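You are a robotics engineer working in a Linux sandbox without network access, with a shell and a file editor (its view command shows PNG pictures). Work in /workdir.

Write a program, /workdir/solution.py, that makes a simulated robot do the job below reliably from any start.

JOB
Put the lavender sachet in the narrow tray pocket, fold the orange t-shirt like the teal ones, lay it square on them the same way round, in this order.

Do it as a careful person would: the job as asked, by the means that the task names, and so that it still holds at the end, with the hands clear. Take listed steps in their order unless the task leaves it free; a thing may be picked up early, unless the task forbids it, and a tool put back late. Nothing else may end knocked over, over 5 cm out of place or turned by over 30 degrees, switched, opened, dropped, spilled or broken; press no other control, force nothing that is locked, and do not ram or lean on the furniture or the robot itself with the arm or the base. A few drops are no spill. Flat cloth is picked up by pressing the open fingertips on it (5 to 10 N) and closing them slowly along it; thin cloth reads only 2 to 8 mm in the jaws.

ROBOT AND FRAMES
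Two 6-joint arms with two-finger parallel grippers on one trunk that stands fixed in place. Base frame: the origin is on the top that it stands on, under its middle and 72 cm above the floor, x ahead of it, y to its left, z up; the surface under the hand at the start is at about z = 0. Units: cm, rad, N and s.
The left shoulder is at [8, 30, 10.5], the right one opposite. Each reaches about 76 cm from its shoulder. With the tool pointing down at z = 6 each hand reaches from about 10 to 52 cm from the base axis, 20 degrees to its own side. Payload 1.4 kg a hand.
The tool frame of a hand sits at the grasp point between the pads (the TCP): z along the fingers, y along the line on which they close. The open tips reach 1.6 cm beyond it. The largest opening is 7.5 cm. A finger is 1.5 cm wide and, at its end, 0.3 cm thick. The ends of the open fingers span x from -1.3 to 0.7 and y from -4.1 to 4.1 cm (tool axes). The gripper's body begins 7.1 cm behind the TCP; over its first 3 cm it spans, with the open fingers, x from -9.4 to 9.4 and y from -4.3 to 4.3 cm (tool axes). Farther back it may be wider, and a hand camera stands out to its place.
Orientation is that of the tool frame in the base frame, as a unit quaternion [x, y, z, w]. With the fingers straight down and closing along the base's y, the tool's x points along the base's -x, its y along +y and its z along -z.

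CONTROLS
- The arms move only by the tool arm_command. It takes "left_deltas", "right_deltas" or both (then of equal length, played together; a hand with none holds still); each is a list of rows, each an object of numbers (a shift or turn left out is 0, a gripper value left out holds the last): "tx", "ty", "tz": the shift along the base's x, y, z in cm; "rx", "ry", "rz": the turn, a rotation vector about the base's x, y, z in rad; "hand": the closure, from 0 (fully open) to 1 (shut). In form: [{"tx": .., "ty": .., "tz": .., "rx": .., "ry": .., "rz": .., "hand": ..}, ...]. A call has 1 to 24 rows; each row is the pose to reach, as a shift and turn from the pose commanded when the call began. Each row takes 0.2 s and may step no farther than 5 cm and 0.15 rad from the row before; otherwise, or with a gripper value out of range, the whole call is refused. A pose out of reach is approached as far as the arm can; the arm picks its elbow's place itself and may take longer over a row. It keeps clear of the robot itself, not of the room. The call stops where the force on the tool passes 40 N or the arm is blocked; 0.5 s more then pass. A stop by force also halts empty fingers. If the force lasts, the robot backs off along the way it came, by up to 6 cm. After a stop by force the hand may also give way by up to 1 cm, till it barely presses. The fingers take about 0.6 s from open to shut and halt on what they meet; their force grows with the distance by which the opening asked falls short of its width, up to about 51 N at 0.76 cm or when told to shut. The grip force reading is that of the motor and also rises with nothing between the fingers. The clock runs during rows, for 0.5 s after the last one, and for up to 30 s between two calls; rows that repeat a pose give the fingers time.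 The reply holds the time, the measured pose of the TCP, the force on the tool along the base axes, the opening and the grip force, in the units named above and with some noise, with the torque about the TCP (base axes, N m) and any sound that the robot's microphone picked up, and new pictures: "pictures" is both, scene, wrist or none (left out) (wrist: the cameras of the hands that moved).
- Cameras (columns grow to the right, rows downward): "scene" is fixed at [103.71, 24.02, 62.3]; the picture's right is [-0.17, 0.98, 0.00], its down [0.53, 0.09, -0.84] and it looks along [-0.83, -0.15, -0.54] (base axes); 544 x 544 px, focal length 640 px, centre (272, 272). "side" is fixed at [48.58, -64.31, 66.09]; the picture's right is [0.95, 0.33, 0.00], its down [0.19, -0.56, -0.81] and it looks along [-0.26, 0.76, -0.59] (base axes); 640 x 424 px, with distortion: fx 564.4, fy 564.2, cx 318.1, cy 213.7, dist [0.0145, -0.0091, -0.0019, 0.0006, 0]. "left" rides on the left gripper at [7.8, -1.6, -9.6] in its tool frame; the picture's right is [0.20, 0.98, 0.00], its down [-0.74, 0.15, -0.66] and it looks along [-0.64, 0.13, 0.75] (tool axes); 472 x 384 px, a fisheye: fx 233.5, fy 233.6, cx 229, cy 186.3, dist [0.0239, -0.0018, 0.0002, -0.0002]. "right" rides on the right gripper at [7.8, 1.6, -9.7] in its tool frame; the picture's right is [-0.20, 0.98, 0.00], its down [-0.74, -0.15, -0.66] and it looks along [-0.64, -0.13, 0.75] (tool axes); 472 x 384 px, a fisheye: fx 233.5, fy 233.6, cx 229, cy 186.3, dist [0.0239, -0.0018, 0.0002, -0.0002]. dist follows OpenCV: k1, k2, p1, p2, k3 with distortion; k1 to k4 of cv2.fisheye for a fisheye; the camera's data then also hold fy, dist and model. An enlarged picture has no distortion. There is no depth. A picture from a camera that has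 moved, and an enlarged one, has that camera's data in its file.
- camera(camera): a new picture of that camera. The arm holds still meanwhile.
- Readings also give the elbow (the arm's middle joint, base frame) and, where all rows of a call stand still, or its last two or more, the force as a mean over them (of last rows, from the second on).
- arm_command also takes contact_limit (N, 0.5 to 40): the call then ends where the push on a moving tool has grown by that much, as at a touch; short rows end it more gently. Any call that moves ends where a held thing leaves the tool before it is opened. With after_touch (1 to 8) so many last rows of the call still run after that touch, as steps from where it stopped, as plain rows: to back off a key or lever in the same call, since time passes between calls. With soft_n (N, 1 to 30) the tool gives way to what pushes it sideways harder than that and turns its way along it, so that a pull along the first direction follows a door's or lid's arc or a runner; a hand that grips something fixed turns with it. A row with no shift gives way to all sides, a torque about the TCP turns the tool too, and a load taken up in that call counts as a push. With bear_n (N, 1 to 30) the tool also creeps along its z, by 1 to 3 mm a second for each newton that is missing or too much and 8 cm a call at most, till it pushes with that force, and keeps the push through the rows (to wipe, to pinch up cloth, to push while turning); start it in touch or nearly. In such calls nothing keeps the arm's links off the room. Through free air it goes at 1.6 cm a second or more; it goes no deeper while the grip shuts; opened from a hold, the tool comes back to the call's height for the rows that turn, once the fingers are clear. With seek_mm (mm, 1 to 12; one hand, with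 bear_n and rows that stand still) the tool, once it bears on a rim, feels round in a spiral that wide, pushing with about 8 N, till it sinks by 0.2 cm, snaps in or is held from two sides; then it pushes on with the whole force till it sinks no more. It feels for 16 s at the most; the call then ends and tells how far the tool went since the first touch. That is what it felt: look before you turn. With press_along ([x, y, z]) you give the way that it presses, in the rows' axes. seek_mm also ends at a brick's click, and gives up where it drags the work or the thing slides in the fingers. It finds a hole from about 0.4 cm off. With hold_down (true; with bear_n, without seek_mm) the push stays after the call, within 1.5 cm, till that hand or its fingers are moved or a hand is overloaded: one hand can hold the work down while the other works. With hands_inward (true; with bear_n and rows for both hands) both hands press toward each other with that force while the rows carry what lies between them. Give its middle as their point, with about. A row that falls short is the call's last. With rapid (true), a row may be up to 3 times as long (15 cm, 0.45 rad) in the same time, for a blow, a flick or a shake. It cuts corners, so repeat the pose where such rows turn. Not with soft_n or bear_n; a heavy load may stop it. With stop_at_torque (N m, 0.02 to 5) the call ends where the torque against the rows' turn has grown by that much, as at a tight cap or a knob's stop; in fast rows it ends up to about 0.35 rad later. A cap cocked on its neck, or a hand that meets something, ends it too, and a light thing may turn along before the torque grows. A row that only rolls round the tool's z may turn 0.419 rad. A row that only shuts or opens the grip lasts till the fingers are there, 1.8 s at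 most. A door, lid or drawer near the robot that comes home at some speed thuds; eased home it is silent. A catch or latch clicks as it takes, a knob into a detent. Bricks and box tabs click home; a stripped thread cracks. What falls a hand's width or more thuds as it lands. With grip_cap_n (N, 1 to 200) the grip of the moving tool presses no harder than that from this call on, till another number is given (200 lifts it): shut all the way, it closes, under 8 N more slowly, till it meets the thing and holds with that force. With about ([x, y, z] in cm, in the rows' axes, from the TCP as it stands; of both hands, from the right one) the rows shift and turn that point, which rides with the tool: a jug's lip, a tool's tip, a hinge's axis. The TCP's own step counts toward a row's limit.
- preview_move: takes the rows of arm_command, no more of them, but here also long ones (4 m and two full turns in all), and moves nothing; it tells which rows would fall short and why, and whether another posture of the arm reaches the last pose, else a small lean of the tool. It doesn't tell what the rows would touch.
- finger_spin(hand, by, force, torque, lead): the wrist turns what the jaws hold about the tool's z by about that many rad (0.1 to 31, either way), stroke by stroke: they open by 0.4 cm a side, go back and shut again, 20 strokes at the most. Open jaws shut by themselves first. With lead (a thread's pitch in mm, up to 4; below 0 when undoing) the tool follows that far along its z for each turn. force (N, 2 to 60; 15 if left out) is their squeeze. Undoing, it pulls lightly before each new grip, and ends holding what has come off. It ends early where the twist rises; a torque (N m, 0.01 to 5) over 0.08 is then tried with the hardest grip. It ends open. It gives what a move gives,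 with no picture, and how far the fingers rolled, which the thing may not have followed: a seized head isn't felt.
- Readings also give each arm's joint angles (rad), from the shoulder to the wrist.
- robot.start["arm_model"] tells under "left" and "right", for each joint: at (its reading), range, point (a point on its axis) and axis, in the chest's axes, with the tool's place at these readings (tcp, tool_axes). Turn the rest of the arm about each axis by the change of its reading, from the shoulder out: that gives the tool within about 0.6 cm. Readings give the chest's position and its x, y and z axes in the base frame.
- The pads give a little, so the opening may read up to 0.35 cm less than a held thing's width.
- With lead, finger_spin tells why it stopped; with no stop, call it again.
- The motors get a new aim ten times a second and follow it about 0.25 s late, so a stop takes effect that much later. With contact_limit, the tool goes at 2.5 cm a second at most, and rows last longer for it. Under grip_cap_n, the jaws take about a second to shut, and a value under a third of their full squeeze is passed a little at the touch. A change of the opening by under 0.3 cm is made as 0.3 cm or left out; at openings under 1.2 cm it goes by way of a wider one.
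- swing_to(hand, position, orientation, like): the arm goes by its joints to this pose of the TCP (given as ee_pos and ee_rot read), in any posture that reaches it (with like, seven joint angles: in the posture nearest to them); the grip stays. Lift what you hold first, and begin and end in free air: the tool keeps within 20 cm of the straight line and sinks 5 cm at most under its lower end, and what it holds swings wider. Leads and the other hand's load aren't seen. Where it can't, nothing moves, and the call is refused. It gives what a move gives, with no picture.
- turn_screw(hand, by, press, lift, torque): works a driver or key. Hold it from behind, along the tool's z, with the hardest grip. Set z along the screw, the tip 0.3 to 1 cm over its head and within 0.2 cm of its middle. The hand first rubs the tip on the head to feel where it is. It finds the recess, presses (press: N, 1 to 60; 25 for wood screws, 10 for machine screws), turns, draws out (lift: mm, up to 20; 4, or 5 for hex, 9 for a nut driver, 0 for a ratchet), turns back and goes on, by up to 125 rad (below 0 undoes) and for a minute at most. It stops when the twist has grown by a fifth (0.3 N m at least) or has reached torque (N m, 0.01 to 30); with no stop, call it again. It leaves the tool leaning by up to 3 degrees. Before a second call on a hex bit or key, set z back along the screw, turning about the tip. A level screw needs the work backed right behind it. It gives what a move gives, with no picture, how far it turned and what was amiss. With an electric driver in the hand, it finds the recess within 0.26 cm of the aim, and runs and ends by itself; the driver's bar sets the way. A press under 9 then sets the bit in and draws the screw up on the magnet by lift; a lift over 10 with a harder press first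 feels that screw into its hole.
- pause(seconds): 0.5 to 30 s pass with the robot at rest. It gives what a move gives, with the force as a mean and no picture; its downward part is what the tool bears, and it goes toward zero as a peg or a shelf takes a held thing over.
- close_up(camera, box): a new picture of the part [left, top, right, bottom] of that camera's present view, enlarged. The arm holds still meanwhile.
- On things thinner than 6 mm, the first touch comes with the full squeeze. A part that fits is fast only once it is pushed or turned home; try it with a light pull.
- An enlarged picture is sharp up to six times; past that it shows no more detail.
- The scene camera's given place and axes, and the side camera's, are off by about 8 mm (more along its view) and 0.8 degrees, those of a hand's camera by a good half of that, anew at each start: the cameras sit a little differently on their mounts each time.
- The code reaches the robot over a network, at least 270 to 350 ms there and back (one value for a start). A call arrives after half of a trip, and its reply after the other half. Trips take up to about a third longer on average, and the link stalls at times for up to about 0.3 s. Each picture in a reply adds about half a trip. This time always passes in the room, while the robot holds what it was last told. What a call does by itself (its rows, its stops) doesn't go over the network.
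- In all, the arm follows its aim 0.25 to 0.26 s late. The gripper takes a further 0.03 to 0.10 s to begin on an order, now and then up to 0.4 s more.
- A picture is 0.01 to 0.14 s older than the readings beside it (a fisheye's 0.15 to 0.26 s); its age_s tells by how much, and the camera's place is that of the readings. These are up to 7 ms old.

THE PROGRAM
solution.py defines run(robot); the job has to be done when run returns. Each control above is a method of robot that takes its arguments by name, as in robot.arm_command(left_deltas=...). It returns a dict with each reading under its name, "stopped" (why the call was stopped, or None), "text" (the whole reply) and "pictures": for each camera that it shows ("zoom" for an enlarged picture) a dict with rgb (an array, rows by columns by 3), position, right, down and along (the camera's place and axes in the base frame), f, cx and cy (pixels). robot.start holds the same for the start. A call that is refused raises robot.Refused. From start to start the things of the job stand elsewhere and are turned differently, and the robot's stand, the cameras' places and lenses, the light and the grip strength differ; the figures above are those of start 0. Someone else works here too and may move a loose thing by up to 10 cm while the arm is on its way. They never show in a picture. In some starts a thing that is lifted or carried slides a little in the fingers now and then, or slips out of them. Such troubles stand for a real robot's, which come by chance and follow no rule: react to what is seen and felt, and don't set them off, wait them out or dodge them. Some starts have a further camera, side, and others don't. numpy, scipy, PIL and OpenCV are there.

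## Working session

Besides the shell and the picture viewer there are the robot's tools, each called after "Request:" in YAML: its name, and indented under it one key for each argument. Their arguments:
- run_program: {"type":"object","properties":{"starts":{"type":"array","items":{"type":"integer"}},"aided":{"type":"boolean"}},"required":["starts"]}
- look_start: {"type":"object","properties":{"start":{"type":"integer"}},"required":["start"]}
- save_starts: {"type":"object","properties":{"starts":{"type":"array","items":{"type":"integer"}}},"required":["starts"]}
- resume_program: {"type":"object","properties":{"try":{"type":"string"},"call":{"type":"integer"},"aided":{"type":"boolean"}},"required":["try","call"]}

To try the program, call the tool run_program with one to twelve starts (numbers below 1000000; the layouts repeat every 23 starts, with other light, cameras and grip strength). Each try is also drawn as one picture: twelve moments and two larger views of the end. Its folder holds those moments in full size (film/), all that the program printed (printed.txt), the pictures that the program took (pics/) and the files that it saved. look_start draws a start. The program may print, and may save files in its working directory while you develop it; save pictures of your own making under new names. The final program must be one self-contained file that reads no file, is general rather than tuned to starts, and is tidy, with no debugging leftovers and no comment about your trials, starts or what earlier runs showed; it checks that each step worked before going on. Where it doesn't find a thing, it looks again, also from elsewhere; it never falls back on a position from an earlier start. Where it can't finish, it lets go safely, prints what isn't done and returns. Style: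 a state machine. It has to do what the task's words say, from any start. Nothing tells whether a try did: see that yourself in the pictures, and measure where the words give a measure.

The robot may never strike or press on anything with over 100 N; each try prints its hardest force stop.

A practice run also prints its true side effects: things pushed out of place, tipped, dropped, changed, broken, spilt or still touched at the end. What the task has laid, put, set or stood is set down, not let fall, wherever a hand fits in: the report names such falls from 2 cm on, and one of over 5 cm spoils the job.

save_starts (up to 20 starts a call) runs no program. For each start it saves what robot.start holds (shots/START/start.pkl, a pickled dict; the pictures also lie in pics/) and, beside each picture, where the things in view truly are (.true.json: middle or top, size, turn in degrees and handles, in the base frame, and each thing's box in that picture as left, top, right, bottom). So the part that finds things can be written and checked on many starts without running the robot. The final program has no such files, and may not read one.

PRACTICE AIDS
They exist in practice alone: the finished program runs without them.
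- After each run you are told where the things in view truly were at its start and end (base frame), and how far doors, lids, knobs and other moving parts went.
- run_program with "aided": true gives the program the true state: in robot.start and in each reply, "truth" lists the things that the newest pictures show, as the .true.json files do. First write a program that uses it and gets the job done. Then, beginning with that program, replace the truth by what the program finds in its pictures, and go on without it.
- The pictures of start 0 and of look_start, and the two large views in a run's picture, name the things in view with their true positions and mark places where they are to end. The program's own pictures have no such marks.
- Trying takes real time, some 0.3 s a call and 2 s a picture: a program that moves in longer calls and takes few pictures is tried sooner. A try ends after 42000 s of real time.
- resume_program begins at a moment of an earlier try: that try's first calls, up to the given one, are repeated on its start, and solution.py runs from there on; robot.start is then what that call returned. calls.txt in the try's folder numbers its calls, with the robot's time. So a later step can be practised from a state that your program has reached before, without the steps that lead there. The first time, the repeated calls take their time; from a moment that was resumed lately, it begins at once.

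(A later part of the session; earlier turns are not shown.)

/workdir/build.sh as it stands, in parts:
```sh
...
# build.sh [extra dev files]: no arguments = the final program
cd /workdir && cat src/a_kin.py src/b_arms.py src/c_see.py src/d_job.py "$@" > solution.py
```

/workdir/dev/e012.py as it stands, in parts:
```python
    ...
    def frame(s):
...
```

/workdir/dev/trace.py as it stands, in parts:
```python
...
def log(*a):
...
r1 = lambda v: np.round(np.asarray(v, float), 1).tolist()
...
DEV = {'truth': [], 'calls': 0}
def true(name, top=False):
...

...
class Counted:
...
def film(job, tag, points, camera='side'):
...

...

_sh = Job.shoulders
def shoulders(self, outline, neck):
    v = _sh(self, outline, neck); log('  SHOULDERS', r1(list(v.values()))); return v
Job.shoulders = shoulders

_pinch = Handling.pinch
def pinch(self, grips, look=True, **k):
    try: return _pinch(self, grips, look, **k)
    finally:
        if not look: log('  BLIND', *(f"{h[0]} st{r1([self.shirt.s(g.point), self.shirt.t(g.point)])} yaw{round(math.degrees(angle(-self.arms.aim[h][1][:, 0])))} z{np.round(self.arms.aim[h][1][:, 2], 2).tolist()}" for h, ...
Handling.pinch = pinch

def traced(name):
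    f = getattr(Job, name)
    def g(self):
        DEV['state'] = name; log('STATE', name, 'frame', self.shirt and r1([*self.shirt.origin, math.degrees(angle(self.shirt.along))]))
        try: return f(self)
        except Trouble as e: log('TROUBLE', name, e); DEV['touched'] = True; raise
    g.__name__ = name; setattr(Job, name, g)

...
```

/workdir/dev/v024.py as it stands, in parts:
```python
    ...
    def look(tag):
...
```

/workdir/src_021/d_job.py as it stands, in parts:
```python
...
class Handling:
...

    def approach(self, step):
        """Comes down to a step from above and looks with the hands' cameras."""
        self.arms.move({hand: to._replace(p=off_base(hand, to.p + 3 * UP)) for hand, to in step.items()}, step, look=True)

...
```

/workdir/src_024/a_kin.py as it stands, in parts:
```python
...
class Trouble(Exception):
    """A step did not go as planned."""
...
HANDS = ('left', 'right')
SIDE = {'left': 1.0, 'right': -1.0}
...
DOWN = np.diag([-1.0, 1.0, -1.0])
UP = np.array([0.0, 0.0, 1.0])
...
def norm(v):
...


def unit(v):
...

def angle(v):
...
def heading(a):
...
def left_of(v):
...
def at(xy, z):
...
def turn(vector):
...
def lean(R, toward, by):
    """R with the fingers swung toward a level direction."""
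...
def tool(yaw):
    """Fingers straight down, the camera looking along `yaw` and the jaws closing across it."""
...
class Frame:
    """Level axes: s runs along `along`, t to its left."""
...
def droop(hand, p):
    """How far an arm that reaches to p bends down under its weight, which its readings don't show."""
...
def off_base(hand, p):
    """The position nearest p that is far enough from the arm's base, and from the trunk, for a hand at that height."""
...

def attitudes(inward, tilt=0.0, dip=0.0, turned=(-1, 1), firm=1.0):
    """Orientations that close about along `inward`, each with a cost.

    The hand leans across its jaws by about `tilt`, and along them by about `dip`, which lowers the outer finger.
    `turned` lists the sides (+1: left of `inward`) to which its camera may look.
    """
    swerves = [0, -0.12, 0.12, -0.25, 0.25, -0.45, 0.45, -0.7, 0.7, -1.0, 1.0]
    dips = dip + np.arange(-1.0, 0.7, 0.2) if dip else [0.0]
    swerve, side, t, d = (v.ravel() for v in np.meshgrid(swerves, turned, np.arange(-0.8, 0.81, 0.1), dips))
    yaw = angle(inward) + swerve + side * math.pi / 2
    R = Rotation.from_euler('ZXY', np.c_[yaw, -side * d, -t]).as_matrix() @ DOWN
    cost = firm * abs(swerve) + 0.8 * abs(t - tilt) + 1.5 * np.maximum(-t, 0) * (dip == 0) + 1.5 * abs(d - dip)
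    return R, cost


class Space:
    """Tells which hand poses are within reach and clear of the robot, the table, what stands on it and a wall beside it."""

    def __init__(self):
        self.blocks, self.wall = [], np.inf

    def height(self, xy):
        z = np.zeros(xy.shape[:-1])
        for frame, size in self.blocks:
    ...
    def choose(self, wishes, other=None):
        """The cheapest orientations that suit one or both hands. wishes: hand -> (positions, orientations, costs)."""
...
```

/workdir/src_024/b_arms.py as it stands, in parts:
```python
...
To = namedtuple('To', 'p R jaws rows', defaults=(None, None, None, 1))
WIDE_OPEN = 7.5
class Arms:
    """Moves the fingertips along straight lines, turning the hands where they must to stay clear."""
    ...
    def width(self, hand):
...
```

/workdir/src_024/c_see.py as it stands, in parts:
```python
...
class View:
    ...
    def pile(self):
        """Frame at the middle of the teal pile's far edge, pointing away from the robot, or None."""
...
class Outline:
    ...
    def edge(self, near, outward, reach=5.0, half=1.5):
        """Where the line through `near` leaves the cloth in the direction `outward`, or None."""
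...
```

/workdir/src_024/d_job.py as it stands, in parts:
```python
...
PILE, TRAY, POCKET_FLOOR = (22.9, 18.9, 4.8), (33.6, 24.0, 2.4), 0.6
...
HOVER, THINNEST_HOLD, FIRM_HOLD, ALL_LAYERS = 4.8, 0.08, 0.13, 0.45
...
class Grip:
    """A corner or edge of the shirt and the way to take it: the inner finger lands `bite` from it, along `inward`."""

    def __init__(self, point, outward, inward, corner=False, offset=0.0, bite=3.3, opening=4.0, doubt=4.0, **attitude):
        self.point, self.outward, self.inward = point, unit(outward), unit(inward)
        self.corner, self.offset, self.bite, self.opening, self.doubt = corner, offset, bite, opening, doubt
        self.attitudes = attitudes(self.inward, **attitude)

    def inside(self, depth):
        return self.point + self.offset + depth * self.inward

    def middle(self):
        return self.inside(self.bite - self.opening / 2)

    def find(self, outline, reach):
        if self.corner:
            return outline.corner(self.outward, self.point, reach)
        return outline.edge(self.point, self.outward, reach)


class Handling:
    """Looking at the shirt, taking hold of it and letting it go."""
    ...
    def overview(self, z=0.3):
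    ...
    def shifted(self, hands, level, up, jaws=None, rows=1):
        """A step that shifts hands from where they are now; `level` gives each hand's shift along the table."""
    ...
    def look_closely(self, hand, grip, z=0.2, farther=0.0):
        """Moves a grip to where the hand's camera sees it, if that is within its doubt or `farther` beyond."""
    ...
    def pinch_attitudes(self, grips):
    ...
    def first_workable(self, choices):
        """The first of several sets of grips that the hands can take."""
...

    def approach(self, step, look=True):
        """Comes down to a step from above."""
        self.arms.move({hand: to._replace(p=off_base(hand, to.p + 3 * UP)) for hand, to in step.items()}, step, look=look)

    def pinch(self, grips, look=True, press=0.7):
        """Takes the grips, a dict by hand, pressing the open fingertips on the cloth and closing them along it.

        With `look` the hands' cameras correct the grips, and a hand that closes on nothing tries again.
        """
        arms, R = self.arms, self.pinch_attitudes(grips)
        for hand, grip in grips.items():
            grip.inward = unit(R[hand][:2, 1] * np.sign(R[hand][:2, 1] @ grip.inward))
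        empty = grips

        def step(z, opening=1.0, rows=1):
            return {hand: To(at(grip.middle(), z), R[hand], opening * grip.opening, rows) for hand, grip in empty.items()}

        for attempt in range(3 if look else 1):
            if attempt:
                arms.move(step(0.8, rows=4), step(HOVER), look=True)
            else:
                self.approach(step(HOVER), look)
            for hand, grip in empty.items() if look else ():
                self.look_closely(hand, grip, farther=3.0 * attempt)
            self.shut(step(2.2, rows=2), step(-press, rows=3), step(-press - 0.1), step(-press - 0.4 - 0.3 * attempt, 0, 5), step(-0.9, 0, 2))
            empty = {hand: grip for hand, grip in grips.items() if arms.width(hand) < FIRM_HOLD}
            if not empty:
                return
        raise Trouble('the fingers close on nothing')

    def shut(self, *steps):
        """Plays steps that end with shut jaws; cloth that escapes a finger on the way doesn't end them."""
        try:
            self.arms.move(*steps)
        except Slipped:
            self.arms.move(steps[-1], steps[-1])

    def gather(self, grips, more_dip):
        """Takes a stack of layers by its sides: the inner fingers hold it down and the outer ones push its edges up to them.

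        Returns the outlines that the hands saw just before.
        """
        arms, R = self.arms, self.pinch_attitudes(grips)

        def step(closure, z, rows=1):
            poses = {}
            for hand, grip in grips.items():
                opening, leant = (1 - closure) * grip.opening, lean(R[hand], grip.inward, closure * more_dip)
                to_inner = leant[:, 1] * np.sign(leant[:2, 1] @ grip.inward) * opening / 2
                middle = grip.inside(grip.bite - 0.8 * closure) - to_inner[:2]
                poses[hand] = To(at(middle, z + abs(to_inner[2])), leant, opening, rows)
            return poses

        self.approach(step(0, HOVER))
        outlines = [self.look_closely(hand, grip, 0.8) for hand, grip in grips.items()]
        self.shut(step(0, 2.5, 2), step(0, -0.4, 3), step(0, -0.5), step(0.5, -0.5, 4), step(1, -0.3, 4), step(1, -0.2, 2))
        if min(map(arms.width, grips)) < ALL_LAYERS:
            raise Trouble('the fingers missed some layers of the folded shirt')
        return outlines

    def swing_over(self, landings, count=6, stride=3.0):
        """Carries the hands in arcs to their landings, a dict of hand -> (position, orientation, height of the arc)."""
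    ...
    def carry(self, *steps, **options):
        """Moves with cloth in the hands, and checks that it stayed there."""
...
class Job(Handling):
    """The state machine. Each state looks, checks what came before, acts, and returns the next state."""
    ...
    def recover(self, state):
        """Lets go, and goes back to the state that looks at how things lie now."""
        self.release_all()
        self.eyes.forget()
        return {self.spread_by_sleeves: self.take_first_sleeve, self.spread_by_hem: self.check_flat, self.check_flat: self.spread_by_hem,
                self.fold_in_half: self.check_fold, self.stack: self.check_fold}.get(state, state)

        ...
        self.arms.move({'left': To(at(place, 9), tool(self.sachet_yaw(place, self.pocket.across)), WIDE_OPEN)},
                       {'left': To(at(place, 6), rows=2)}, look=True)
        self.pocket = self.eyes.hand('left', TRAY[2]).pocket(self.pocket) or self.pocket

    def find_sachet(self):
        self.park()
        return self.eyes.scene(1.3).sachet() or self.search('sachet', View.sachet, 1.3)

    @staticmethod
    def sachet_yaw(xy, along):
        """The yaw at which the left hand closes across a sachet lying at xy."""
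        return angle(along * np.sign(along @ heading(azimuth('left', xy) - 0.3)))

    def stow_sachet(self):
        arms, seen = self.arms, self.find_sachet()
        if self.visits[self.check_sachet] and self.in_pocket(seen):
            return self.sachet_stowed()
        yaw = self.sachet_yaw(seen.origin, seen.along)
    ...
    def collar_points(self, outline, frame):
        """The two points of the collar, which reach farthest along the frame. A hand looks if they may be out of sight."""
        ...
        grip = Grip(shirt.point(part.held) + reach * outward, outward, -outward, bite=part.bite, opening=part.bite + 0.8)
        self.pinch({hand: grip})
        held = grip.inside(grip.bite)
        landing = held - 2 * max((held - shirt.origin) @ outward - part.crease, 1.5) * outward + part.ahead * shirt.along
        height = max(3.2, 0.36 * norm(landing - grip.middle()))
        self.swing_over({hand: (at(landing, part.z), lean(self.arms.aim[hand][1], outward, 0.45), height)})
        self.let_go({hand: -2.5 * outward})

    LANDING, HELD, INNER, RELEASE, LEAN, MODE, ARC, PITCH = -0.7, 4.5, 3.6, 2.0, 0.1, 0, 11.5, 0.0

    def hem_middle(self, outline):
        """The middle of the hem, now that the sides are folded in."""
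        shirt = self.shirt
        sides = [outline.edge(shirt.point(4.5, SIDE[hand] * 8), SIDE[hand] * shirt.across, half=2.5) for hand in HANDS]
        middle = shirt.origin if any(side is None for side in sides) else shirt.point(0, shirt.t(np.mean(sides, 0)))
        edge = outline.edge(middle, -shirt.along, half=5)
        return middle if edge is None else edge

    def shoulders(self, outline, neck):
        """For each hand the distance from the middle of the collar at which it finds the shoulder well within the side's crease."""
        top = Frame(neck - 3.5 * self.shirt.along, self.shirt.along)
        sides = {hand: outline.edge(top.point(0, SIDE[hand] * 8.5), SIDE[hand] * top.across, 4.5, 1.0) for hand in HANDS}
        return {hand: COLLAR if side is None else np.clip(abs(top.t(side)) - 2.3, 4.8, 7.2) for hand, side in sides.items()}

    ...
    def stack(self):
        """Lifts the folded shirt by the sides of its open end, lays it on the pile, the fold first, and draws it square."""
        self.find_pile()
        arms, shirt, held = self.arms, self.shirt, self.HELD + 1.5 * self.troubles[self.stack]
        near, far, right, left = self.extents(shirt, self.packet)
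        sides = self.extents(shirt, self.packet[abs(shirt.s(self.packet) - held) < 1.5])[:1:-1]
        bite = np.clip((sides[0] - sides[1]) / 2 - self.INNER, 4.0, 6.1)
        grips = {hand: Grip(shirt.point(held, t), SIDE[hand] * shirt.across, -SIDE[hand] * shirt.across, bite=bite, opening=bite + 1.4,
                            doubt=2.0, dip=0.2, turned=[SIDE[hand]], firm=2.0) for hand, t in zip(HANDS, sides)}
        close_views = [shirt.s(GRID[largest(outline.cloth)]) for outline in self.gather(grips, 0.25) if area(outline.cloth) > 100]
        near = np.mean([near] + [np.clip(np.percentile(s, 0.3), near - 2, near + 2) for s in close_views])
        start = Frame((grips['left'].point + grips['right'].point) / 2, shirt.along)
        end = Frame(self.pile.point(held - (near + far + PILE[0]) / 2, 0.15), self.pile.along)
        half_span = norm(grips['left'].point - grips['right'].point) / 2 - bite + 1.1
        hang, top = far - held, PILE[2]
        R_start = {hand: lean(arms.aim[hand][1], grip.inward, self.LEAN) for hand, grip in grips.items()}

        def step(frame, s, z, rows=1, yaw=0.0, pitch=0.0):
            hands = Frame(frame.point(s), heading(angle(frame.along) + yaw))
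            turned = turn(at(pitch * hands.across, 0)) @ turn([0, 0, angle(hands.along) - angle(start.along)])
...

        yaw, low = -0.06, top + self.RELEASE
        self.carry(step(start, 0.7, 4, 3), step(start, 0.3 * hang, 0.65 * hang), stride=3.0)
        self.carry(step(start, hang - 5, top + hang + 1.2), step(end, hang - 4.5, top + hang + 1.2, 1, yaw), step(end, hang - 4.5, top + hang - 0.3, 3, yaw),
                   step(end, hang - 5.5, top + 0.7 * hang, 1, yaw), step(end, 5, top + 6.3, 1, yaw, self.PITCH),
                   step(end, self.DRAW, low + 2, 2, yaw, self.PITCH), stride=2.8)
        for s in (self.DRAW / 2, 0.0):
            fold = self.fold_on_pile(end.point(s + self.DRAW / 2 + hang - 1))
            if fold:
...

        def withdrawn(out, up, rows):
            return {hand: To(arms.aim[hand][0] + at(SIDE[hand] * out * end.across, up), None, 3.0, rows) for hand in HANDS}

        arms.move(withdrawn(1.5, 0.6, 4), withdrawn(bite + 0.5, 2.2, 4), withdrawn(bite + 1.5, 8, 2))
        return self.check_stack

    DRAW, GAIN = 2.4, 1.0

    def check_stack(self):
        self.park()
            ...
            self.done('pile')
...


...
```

```bash
cd /workdir && python - <<'EOF'
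import re
p='src/a_kin.py'; s=open(p).read()
old=s[s.index("def attitudes("):s.index("class Space:")]
new='''def attitudes(inward, tilt=0.0, dip=0.0, loose=False, turned=(-1, 1), firm=1.0):
    """Orientations that close about along `inward`, each with a cost.

    The hand leans across its jaws by about `tilt`, and along them by `dip`, which lowers the outer finger; if `loose`, by about that.
    `turned` lists the sides (+1: left of `inward`) to which its camera may look.
    """
    swerves = [0, -0.12, 0.12, -0.25, 0.25, -0.45, 0.45, -0.7, 0.7, -1.0, 1.0]
    dips = dip + np.arange(-1.0, 0.7, 0.2) if loose else [dip]
    swerve, side, t, d = (v.ravel() for v in np.meshgrid(swerves, turned, np.arange(-0.8, 0.81, 0.1), dips))
    yaw = angle(inward) + swerve + side * math.pi / 2
    R = Rotation.from_euler('ZXY', np.c_[yaw, -side * d, -t]).as_matrix() @ DOWN
    cost = firm * abs(swerve) + 0.8 * abs(t - tilt) + 1.5 * np.maximum(-t, 0) * (not loose) + 1.5 * abs(d - dip)
    return R, cost


'''
s=s.replace(old,new); open(p,'w').write(s)

p='src/d_job.py'; s=open(p).read()
s=s.replace('''    """A corner or edge of the shirt and the way to take it: the inner finger lands `bite` from it, along `inward`."""

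    def __init__(self, point, outward, inward, corner=False, offset=0.0, bite=3.3, opening=4.0, doubt=4.0, **attitude):
        self.point, self.outward, self.inward = point, unit(outward), unit(inward)
        self.corner, self.offset, self.bite, self.opening, self.doubt = corner, offset, bite, opening, doubt
''','''    """A corner or edge of the shirt and the way to take it: the inner finger lands `bite` from it, along `inward`.

    While the jaws shut, the hand's dip grows by `rock`, which keeps the outer finger down at the cloth's edge.
    """

    def __init__(self, point, outward, inward, corner=False, offset=0.0, bite=3.3, opening=4.0, doubt=4.0, rock=0.0, **attitude):
        self.point, self.outward, self.inward = point, unit(outward), unit(inward)
        self.corner, self.offset, self.bite, self.opening, self.doubt, self.rock = corner, offset, bite, opening, doubt, rock
''')
old=s[s.index("    def pinch(self, grips"):s.index("    def shut(self")]
new='''    def pinch(self, grips, press=0.7):
        """Takes the grips, a dict by hand, pressing the open fingertips on the cloth and closing them along it.

        The hands' cameras correct the grips, and a hand that closes on nothing looks and tries again.
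        """
        arms, R = self.arms, self.pinch_attitudes(grips)
        for hand, grip in grips.items():
            grip.inward = unit(left_of(left_of(grip.inward) @ R[hand][:2, 0] * R[hand][:2, 0]) * -1) if False else unit(R[hand][:2, 1] * np.sign(R[hand][:2, 1] @ grip.inward))
        empty = grips

        def step(z, opening=1.0, rows=1):
            return {hand: To(at(grip.middle(), z), lean(R[hand], grip.inward, -opening * grip.rock * (1 - attempt / 3)), opening * grip.opening, rows)
                    for hand, grip in empty.items()}

        for attempt in range(3):
            if attempt:
                arms.move(step(0.8, rows=4), step(HOVER), look=True)
            else:
                self.approach(step(HOVER))
            for hand, grip in empty.items():
                self.look_closely(hand, grip, farther=3.0 * attempt)
            self.shut(step(2.2, rows=2), step(-press, rows=3), step(-press - 0.1), step(-press - 0.4 - 0.3 * attempt, 0, 5), step(-0.9, 0, 2))
            empty = {hand: grip for hand, grip in grips.items() if arms.width(hand) < FIRM_HOLD}
            if not empty:
                return
        raise Trouble('the fingers close on nothing')

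'''.replace("unit(left_of(left_of(grip.inward) @ R[hand][:2, 0] * R[hand][:2, 0]) * -1) if False else ","")
s=s.replace(old,new)
s=s.replace('''    def approach(self, step, look=True):
        """Comes down to a step from above."""
        self.arms.move({hand: to._replace(p=off_base(hand, to.p + 3 * UP)) for hand, to in step.items()}, step, look=look)''','''    def approach(self, step):
        """Comes down to a step from above, and takes pictures there."""
        self.arms.move({hand: to._replace(p=off_base(hand, to.p + 3 * UP)) for hand, to in step.items()}, step, look=True)''')
s=s.replace('''    def gather(self, grips, more_dip):''','''    def gather(self, grips):''').replace("closure * more_dip","closure * grip.rock").replace("self.gather(grips, 0.25)","self.gather(grips)")
s=s.replace("doubt=2.0, dip=0.2, turned=[SIDE[hand]], firm=2.0)","doubt=2.0, rock=0.25, dip=0.2, loose=True, turned=[SIDE[hand]], firm=2.0)")

old=s[s.index("    def shoulders(self"):s.index("    @staticmethod\n    def extents")]
new='''    def shoulders(self, outline, collar):
        """For each hand the place on the shoulder's edge that lies just within the side's crease."""
        shirt, points = self.shirt, {}
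        for hand, point in collar.items():
            outward = SIDE[hand] * shirt.across
            side = outline.edge(point + 3.2 * outward - 3.5 * shirt.along, outward, 4.5, 1.0)
            beside = 1.5 if side is None else np.clip((side - point) @ outward - 1.1, 0.0, 3.0)
            points[hand] = point + beside * outward - (0.6 + 0.6 * beside) * shirt.along - 0.3 * shirt.across
        return points

    def fold_in_half(self):
        """Takes both shoulders with the flaps on them and lays the collar just beyond the hem."""
        hem, outline = self.hem_middle(self.overview(1.0)), self.overview(0.5)
        collar = self.collar_points(outline, self.shirt)
        neck = (collar['left'] + collar['right']) / 2
        shirt = self.shirt = Frame(hem, neck - hem)
        shoulders, outward = self.shoulders(outline, collar), {hand: SIDE[hand] * shirt.across for hand in HANDS}
        grips = self.first_workable([
            {hand: Grip(shoulders[hand], shirt.along, -shirt.along - 0.55 * outward[hand], offset=-deeper * shirt.along, opening=4.6, doubt=0.0,
                        rock=0.8 * dip, dip=dip, tilt=0.4, turned=[SIDE[hand]]) for hand in HANDS}
            for dip, deeper in ((0.3, 0), (0.15, 0), (0.15, 1), (0.05, 1), (0.05, 2), (0.05, 3))])
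        self.pinch(grips, press=1.3)
        drawn = {hand: shirt.s(grip.point) - shirt.s(shoulders[hand]) for hand, grip in grips.items()}
        below_collar = {hand: shirt.s(neck) + drawn[hand] - shirt.s(grip.inside(grip.bite)) for hand, grip in grips.items()}
        shirt = self.shirt = Frame(shirt.point(np.mean(list(drawn.values()))), shirt.along)
        landings = {hand: at(shirt.point(below_collar[hand] - self.OVERHANG, shirt.t(grip.middle()) + 0.25 * SIDE[hand]), 3.0) for hand, grip in grips.items()}
        wipes = {hand: unit(self.MIRROR * outward[hand] - shirt.along) for hand in HANDS}
        R = self.arms.choose({hand: ([p, p + 4 * UP + at(2 * shirt.along, 0)], *attitudes(wipes[hand], 0.4, -0.2, True, [SIDE[hand]]))
                              for hand, p in landings.items()})
        self.swing_over({hand: (landings[hand], R[hand], self.ARC) for hand in HANDS}, count=8, stride=3.5)

        def step(along_wipe, up):
            return self.shifted(HANDS, lambda hand: along_wipe * wipes[hand], up, 3.4, 3)

        self.arms.move(step(0.8, 0.1), step(2.6, 0.6), step(3.0, 7.5))
        return self.check_fold

'''
s=s.replace(old,new)
s=s.replace("LANDING, HELD, INNER, RELEASE, LEAN, MODE, ARC, PITCH = -0.7, 4.5, 3.6, 2.0, 0.1, 0, 11.5, 0.0","OVERHANG, HELD, INNER, RELEASE, LEAN, MIRROR, ARC, PITCH = 5.9, 4.5, 3.6, 2.0, 0.1, 0.55, 11.5, 0.35")
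old=s[s.index("        yaw, low = -0.06"):s.index("        def withdrawn")]
new='''        self.carry(step(start, 0.7, 4, 3), step(start, 0.3 * hang, 0.65 * hang), stride=3.0)
        self.carry(step(start, hang - 5, top + hang + 1.2), step(end, hang - 4.5, top + hang + 1.2), step(end, hang - 4.5, top + hang - 0.3, 3),
                   step(end, hang - 5.5, top + 0.7 * hang), step(end, 5, top + 6.3, 1, self.PITCH),
                   step(end, 2.4, top + self.RELEASE + 2, 2, self.PITCH), step(end, 0, top + self.RELEASE, 5, self.PITCH), stride=2.8)

'''
s=s.replace(old,new)
old=s[s.index("        def step(frame, s, z, rows=1, yaw"):s.index("        self.carry(step(start, 0.7, 4, 3)")]
new='''        def step(frame, s, z, rows=1, pitch=0.0):
            turned = turn(at(pitch * frame.across, 0)) @ turn([0, 0, angle(frame.along) - angle(start.along)])
            places = {hand: frame.point(s, SIDE[hand] * half_span) for hand in HANDS}
            return {hand: To(at(xy, z + droop(hand, xy)), turned @ R_start[hand], rows=rows) for hand, xy in places.items()}

'''
s=s.replace(old,new)
s=s.replace("end = Frame(self.pile.point(held - (near + far + PILE[0]) / 2, 0.15), self.pile.along)","end = Frame(self.pile.point(held + 0.7 - (near + far + PILE[0]) / 2, 0.15), heading(angle(self.pile.along) - 0.05))")
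s=s.replace("    DRAW, GAIN = 2.4, 1.0\n\n","")
open(p,'w').write(s)

p='dev/trace.py'; s=open(p).read()
old=s[s.index("_sh = Job.shoulders"):s.index("def traced(name)")]
new='''_sh = Job.shoulders
def shoulders(self, outline, collar):
    v = _sh(self, outline, collar); log('  SHOULDERS', [r1([self.shirt.s(p), self.shirt.t(p)]) for p in v.values()]); return v
Job.shoulders = shoulders

def att(R):
    return f"yaw{round(math.degrees(angle(-R[:, 0])))} z{np.round(R[:, 2], 2).tolist()} y{np.round(R[:, 1], 2).tolist()}"

_pinch = Handling.pinch
def pinch(self, grips, **k):
    try: return _pinch(self, grips, **k)
    finally:
        if k: log('  BLIND', *(f"{h[0]} st{r1([self.shirt.s(g.point), self.shirt.t(g.point)])} off{r1(norm(np.atleast_1d(g.offset)))} rock{g.rock:.2f} {att(self.arms.aim[h][1])}" for h, g in grips.items()))
Handling.pinch = pinch

'''
s=s.replace(old,new); open(p,'w').write(s)
EOF
cat > dev/v025.py <<'EOF'

ORDER = [7, 2, 147, 21, 114, 9, 15, 19, 111, 127, 3, 18]
def variants(job, n):
    v = ORDER.index(n) if n in ORDER else n
    job.MIRROR = (0.55, -0.1)[v % 2]
    job.ARC = (11.5, 16.0)[v // 2 % 2]
    log('VARIANT mirror', job.MIRROR, 'arc', job.ARC)

def around(job, far): return [at(job.shirt.point(s, t), z) for s in (-6, far) for t in (-11, 11) for z in (0, 12)]
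_move = Arms.move
def move(self, *steps, **k):
    job = DEV.get('job')
    _move(self, *steps, **k)
    if DEV.get('state') == 'fold_in_half' and len(steps) == 8:
        log('  LAND', *(f'{h[0]} {r1(self.aim[h][0])} {att(self.aim[h][1])}' for h in HANDS)); film(job, 'swing', around(job, 22))
Arms.move = move

_check_stack = Job.check_stack
def check_stack(self):
    _check_stack(self)
    box = [at(self.pile.point(s, t), z) for s in (-26, 5) for t in (-13, 13) for z in (0, 8)]
    film(self, 'end', box, self.eyes.fixed); self.arms.move({'left': To(at(self.pile.point(-10), 15), tool(angle(self.pile.along) - 1.3), WIDE_OPEN)}, look=True)
    t, s, t0 = true('teal'), true('orange'), DEV['teal0']; f = Frame(t['centre'][:2], heading(math.radians(t['yaw'] - 90))); q = np.array(s['corners'] + [s['neck']])[:, :2]
    log('RESULT end', 's', r1(f.s(q)), 't', r1(f.t(q)), 'top', s['top_z'], 'teal', r1(np.array(t['centre']) - t0['centre'])[:2], round(t['yaw'] - t0['yaw']))
Job.check_stack = check_stack
DEV['retrace'] = ('check_stack',)
LIMIT = 340
EOF
./build.sh dev/trace.py dev/v025.py && time OMP_NUM_THREADS=1 python dev/mock2.py 2>&1 | tail -30; grep -hE "BLIND|LAND" /tmp/mock/start*/log.txt | cut -c1-220 | head -50
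```

```text
0 sim 202 cpu 13 piled {} Done.
1 sim 203 cpu 12 piled {} Done.
2 sim 202 cpu 13 piled {} Done.
3 sim 205 cpu 13 piled {} Done.
4 sim 204 cpu 12 piled {} Done.
5 sim 202 cpu 13 piled {} Done.
6 sim 206 cpu 11 piled {} Done.
7 sim 206 cpu 11 piled {} Done.
8 sim 204 cpu 12 piled {} Done.
9 sim 204 cpu 11 piled {} Done.
10 sim 205 cpu 11 piled {} Done.
11 sim 204 cpu 11 piled {} Done.
12 sim 203 cpu 11 piled {} Done.
13 sim 204 cpu 11 piled {} Done.
14 sim 205 cpu 11 piled {} Done.
15 sim 211 cpu 11 piled {} Done.
16 sim 204 cpu 12 piled {} Done.
17 sim 205 cpu 11 piled {} Done.
18 sim 201 cpu 11 piled {} Done.
19 sim 205 cpu 11 piled {} Done.
20 sim 205 cpu 11 piled {} Done.
21 sim 204 cpu 11 piled {} Done.
22 sim 204 cpu 11 piled {} Done.
  BLIND l st[38.8, 7.5] off0.0 rock0.24 yaw-48 z[0.1, -0.68, -0.73] y[0.85, 0.44, -0.3] r st[38.5, -8.2] off0.0 rock0.24 yaw49 z[0.07, 0.61, -0.79] y[-0.83, 0.48, 0.3]
  LAND l [15.5, 4.0, 3.0] yaw-125 z[-0.04, -0.43, -0.9] y[0.85, -0.49, 0.2] r [15.5, -11.2, 3.0] yaw122 z[-0.02, 0.43, -0.9] y[-0.87, -0.46, -0.2]
  BLIND l st[39.3, 7.5] off0.0 rock0.24 yaw-48 z[0.1, -0.67, -0.73] y[0.84, 0.45, -0.3] r st[39.0, -8.1] off0.0 rock0.24 yaw49 z[0.07, 0.61, -0.79] y[-0.83, 0.47, 0.3]
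  LAND l [15.1, 8.5, 3.0] yaw-90 z[0.22, -0.37, -0.9] y[0.98, 0.08, 0.2] r [15.1, -6.7, 3.0] yaw83 z[0.05, 0.48, -0.88] y[-0.99, 0.11, -0.0]
  BLIND l st[39.2, 7.4] off0.0 rock0.24 yaw-45 z[0.15, -0.73, -0.67] y[0.84, 0.45, -0.3] r st[39.1, -8.0] off0.0 rock0.24 yaw49 z[0.07, 0.61, -0.79] y[-0.83, 0.47, 0.3]
  LAND l [15.1, -1.7, 3.0] yaw-124 z[-0.03, -0.43, -0.9] y[0.85, -0.49, 0.2] r [14.9, -16.6, 3.0] yaw118 z[-0.18, 0.34, -0.92] y[-0.88, -0.47, -0.0]
  BLIND l st[39.3, 7.6] off0.0 rock0.24 yaw-49 z[0.09, -0.68, -0.73] y[0.85, 0.44, -0.3] r st[39.1, -8.2] off0.0 rock0.24 yaw48 z[0.07, 0.61, -0.79] y[-0.82, 0.48, 0.3]
  LAND l [15.4, 3.5, 3.0] yaw-92 z[0.21, -0.47, -0.86] y[0.98, 0.07, 0.2] r [15.1, -11.9, 3.0] yaw113 z[0.05, 0.43, -0.9] y[-0.93, -0.31, -0.2]
  BLIND l st[39.4, 7.5] off0.0 rock0.24 yaw-50 z[0.05, -0.61, -0.79] y[0.84, 0.45, -0.3] r st[39.2, -8.1] off0.0 rock0.24 yaw47 z[0.12, 0.67, -0.73] y[-0.83, 0.47, 0.3]
  LAND l [15.0, 10.4, 3.0] yaw-124 z[-0.03, -0.43, -0.9] y[0.85, -0.48, 0.2] r [15.0, -4.8, 3.0] yaw123 z[-0.02, 0.43, -0.9] y[-0.86, -0.47, -0.2]
  BLIND l st[39.1, 7.5] off0.0 rock0.24 yaw-54 z[-0.01, -0.54, -0.84] y[0.85, 0.44, -0.3] r st[39.2, -8.1] off0.0 rock0.24 yaw50 z[0.02, 0.54, -0.84] y[-0.82, 0.48, 0.3]
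  LAND l [12.6, 11.2, 3.0] yaw-116 z[0.03, -0.43, -0.9] y[0.91, -0.36, 0.2] r [12.2, -4.0, 3.0] yaw89 z[0.23, 0.45, -0.86] y[-0.97, 0.12, -0.2]
  BLIND l st[39.4, 7.6] off0.0 rock0.24 yaw-48 z[0.1, -0.67, -0.73] y[0.84, 0.45, -0.3] r st[39.3, -8.2] off0.0 rock0.24 yaw49 z[0.07, 0.61, -0.79] y[-0.83, 0.47, 0.3]
  LAND l [15.0, 8.6, 3.0] yaw-124 z[-0.03, -0.43, -0.9] y[0.85, -0.48, 0.2] r [14.9, -6.8, 3.0] yaw123 z[-0.02, 0.43, -0.9] y[-0.86, -0.46, -0.2]
  BLIND l st[39.3, 7.5] off0.0 rock0.24 yaw-53 z[-0.01, -0.55, -0.84] y[0.85, 0.45, -0.3] r st[39.3, -8.1] off0.0 rock0.24 yaw51 z[0.01, 0.54, -0.84] y[-0.83, 0.48, 0.3]
  LAND l [11.4, 10.7, 3.0] yaw-125 z[-0.04, -0.43, -0.9] y[0.85, -0.49, 0.2] r [11.1, -4.4, 3.0] yaw124 z[-0.07, 0.51, -0.86] y[-0.87, -0.46, -0.2]
  BLIND l st[39.4, 7.5] off0.0 rock0.24 yaw-45 z[0.15, -0.73, -0.67] y[0.84, 0.45, -0.3] r st[39.2, -8.2] off0.0 rock0.24 yaw49 z[0.07, 0.61, -0.79] y[-0.83, 0.47, 0.3]
  LAND l [15.1, -2.6, 3.0] yaw-124 z[-0.03, -0.43, -0.9] y[0.85, -0.49, 0.2] r [15.2, -17.8, 3.0] yaw118 z[-0.18, 0.34, -0.92] y[-0.88, -0.47, -0.0]
  BLIND l st[39.6, 7.4] off0.0 rock0.24 yaw-51 z[0.05, -0.61, -0.79] y[0.84, 0.45, -0.3] r st[39.4, -8.0] off0.0 rock0.24 yaw49 z[0.07, 0.61, -0.79] y[-0.83, 0.47, 0.3]
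  LAND l [14.8, 10.4, 3.0] yaw-104 z[0.12, -0.41, -0.9] y[0.97, -0.16, 0.2] r [14.7, -4.6, 3.0] yaw91 z[0.23, 0.54, -0.81] y[-0.97, 0.11, -0.2]
  BLIND l st[38.8, 7.6] off0.0 rock0.24 yaw-49 z[0.1, -0.68, -0.73] y[0.85, 0.44, -0.3] r st[38.8, -8.2] off0.0 rock0.24 yaw51 z[0.02, 0.54, -0.84] y[-0.83, 0.48, 0.3]
  LAND l [13.9, 0.1, 3.0] yaw-90 z[0.21, -0.37, -0.9] y[0.98, 0.07, 0.2] r [13.6, -15.2, 3.0] yaw128 z[-0.06, 0.43, -0.9] y[-0.82, -0.53, -0.2]
  BLIND l st[39.2, 7.4] off0.0 rock0.24 yaw-50 z[0.05, -0.61, -0.79] y[0.84, 0.46, -0.3] r st[39.3, -8.0] off0.0 rock0.24 yaw47 z[0.12, 0.67, -0.73] y[-0.83, 0.47, 0.3]
  LAND l [15.1, 10.1, 3.0] yaw-104 z[0.12, -0.41, -0.9] y[0.97, -0.15, 0.2] r [14.9, -4.9, 3.0] yaw92 z[0.22, 0.54, -0.81] y[-0.97, 0.1, -0.2]
  BLIND l st[38.5, 7.5] off0.0 rock0.24 yaw-46 z[0.15, -0.73, -0.67] y[0.85, 0.44, -0.3] r st[38.3, -8.1] off0.0 rock0.24 yaw48 z[0.07, 0.61, -0.79] y[-0.83, 0.48, 0.3]
  LAND l [16.6, -5.3, 3.0] yaw-91 z[0.21, -0.37, -0.9] y[0.98, 0.07, 0.2] r [16.4, -20.3, 3.0] yaw85 z[-0.18, 0.39, -0.9] y[-0.98, 0.0, 0.2]
  BLIND l st[39.3, 7.5] off0.0 rock0.24 yaw-51 z[0.04, -0.61, -0.79] y[0.85, 0.44, -0.3] r st[39.1, -8.1] off0.0 rock0.24 yaw48 z[0.07, 0.61, -0.79] y[-0.83, 0.48, 0.3]
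  LAND l [15.2, 11.0, 3.0] yaw-125 z[-0.04, -0.43, -0.9] y[0.85, -0.49, 0.2] r [15.0, -4.0, 3.0] yaw122 z[-0.02, 0.43, -0.9] y[-0.87, -0.45, -0.2]
  BLIND l st[39.4, 7.5] off0.0 rock0.24 yaw-38 z[0.24, -0.71, -0.67] y[0.78, 0.55, -0.3] r st[39.3, -8.1] off0.0 rock0.24 yaw47 z[0.12, 0.67, -0.73] y[-0.83, 0.47, 0.3]
  LAND l [15.4, -9.3, 3.0] yaw-94 z[0.21, -0.63, -0.75] y[0.98, 0.09, 0.2] r [15.5, -24.4, 3.0] yaw19 z[-0.1, -0.46, -0.88] y[-0.41, 0.83, -0.39]
  BLIND l st[39.0, 7.4] off0.0 rock0.24 yaw-45 z[0.16, -0.73, -0.67] y[0.84, 0.45, -0.3] r st[38.9, -8.0] off0.0 rock0.24 yaw49 z[0.06, 0.61, -0.79] y[-0.83, 0.47, 0.3]
  LAND l [16.0, -6.7, 3.0] yaw-124 z[-0.03, -0.43, -0.9] y[0.85, -0.48, 0.2] r [16.0, -21.7, 3.0] yaw105 z[-0.34, 0.38, -0.86] y[-0.91, -0.36, 0.2]
  BLIND l st[39.3, 7.6] off0.0 rock0.24 yaw-48 z[0.1, -0.68, -0.73] y[0.84, 0.45, -0.3] r st[39.2, -8.2] off0.0 rock0.24 yaw49 z[0.07, 0.61, -0.79] y[-0.83, 0.47, 0.3]
  LAND l [15.0, 3.5, 3.0] yaw-125 z[-0.03, -0.43, -0.9] y[0.85, -0.49, 0.2] r [14.8, -11.8, 3.0] yaw123 z[-0.02, 0.43, -0.9] y[-0.87, -0.46, -0.2]
  BLIND l st[39.4, 7.5] off0.0 rock0.24 yaw-49 z[0.1, -0.68, -0.73] y[0.85, 0.44, -0.3] r st[39.2, -8.1] off0.0 rock0.24 yaw48 z[0.07, 0.61, -0.79] y[-0.83, 0.48, 0.3]
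  LAND l [14.9, 3.5, 3.0] yaw-125 z[-0.04, -0.43, -0.9] y[0.85, -0.49, 0.2] r [14.6, -11.7, 3.0] yaw122 z[-0.02, 0.43, -0.9] y[-0.87, -0.45, -0.2]
  BLIND l st[38.8, 7.5] off0.0 rock0.24 yaw-48 z[0.1, -0.67, -0.73] y[0.84, 0.45, -0.3] r st[38.7, -8.1] off0.0 rock0.24 yaw49 z[0.07, 0.61, -0.79] y[-0.83, 0.47, 0.3]
  LAND l [15.6, 0.3, 3.0] yaw-91 z[0.22, -0.46, -0.86] y[0.98, 0.08, 0.2] r [15.5, -15.0, 3.0] yaw114 z[0.04, 0.43, -0.9] y[-0.92, -0.32, -0.2]
  BLIND l st[39.3, 7.6] off0.0 rock0.24 yaw-49 z[0.1, -0.68, -0.73] y[0.85, 0.44, -0.3] r st[39.3, -8.2] off0.0 rock0.24 yaw48 z[0.07, 0.61, -0.79] y[-0.83, 0.48, 0.3]
  LAND l [15.2, 3.7, 3.0] yaw-125 z[-0.04, -0.43, -0.9] y[0.85, -0.49, 0.2] r [14.9, -11.7, 3.0] yaw122 z[-0.02, 0.43, -0.9] y[-0.87, -0.45, -0.2]
  BLIND l st[38.7, 7.5] off0.0 rock0.24 yaw-46 z[0.15, -0.73, -0.67] y[0.85, 0.44, -0.3] r st[38.6, -8.1] off0.0 rock0.24 yaw48 z[0.07, 0.61, -0.79] y[-0.83, 0.48, 0.3]
  LAND l [16.3, -5.3, 3.0] yaw-125 z[-0.04, -0.43, -0.9] y[0.85, -0.49, 0.2] r [16.1, -20.5, 3.0] yaw113 z[-0.34, 0.26, -0.9] y[-0.87, -0.45, 0.2]
  BLIND l st[39.3, 7.5] off0.0 rock0.24 yaw-48 z[0.1, -0.68, -0.73] y[0.84, 0.45, -0.3] r st[39.3, -8.1] off0.0 rock0.24 yaw49 z[0.07, 0.61, -0.79] y[-0.83, 0.47, 0.3]
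  LAND l [15.1, 2.4, 3.0] yaw-125 z[-0.03, -0.43, -0.9] y[0.85, -0.49, 0.2] r [15.0, -12.8, 3.0] yaw123 z[-0.02, 0.43, -0.9] y[-0.87, -0.46, -0.2]
  BLIND l st[38.6, 7.5] off0.0 rock0.24 yaw-39 z[0.24, -0.71, -0.67] y[0.79, 0.54, -0.3] r st[38.4, -8.1] off0.0 rock0.24 yaw49 z[0.07, 0.61, -0.79] y[-0.83, 0.48, 0.3]
  LAND l [16.6, -7.0, 3.0] yaw-90 z[0.21, -0.37, -0.9] y[0.98, 0.08, 0.2] r [16.7, -22.1, 3.0] yaw80 z[-0.15, 0.32, -0.94] y[-0.97, 0.12, 0.2]
real	2m21.961s
user	3m56.750s
sys	0m17.355s
```

```bash
cd /workdir && cp -r src src_025
```

```text
(no output)
```

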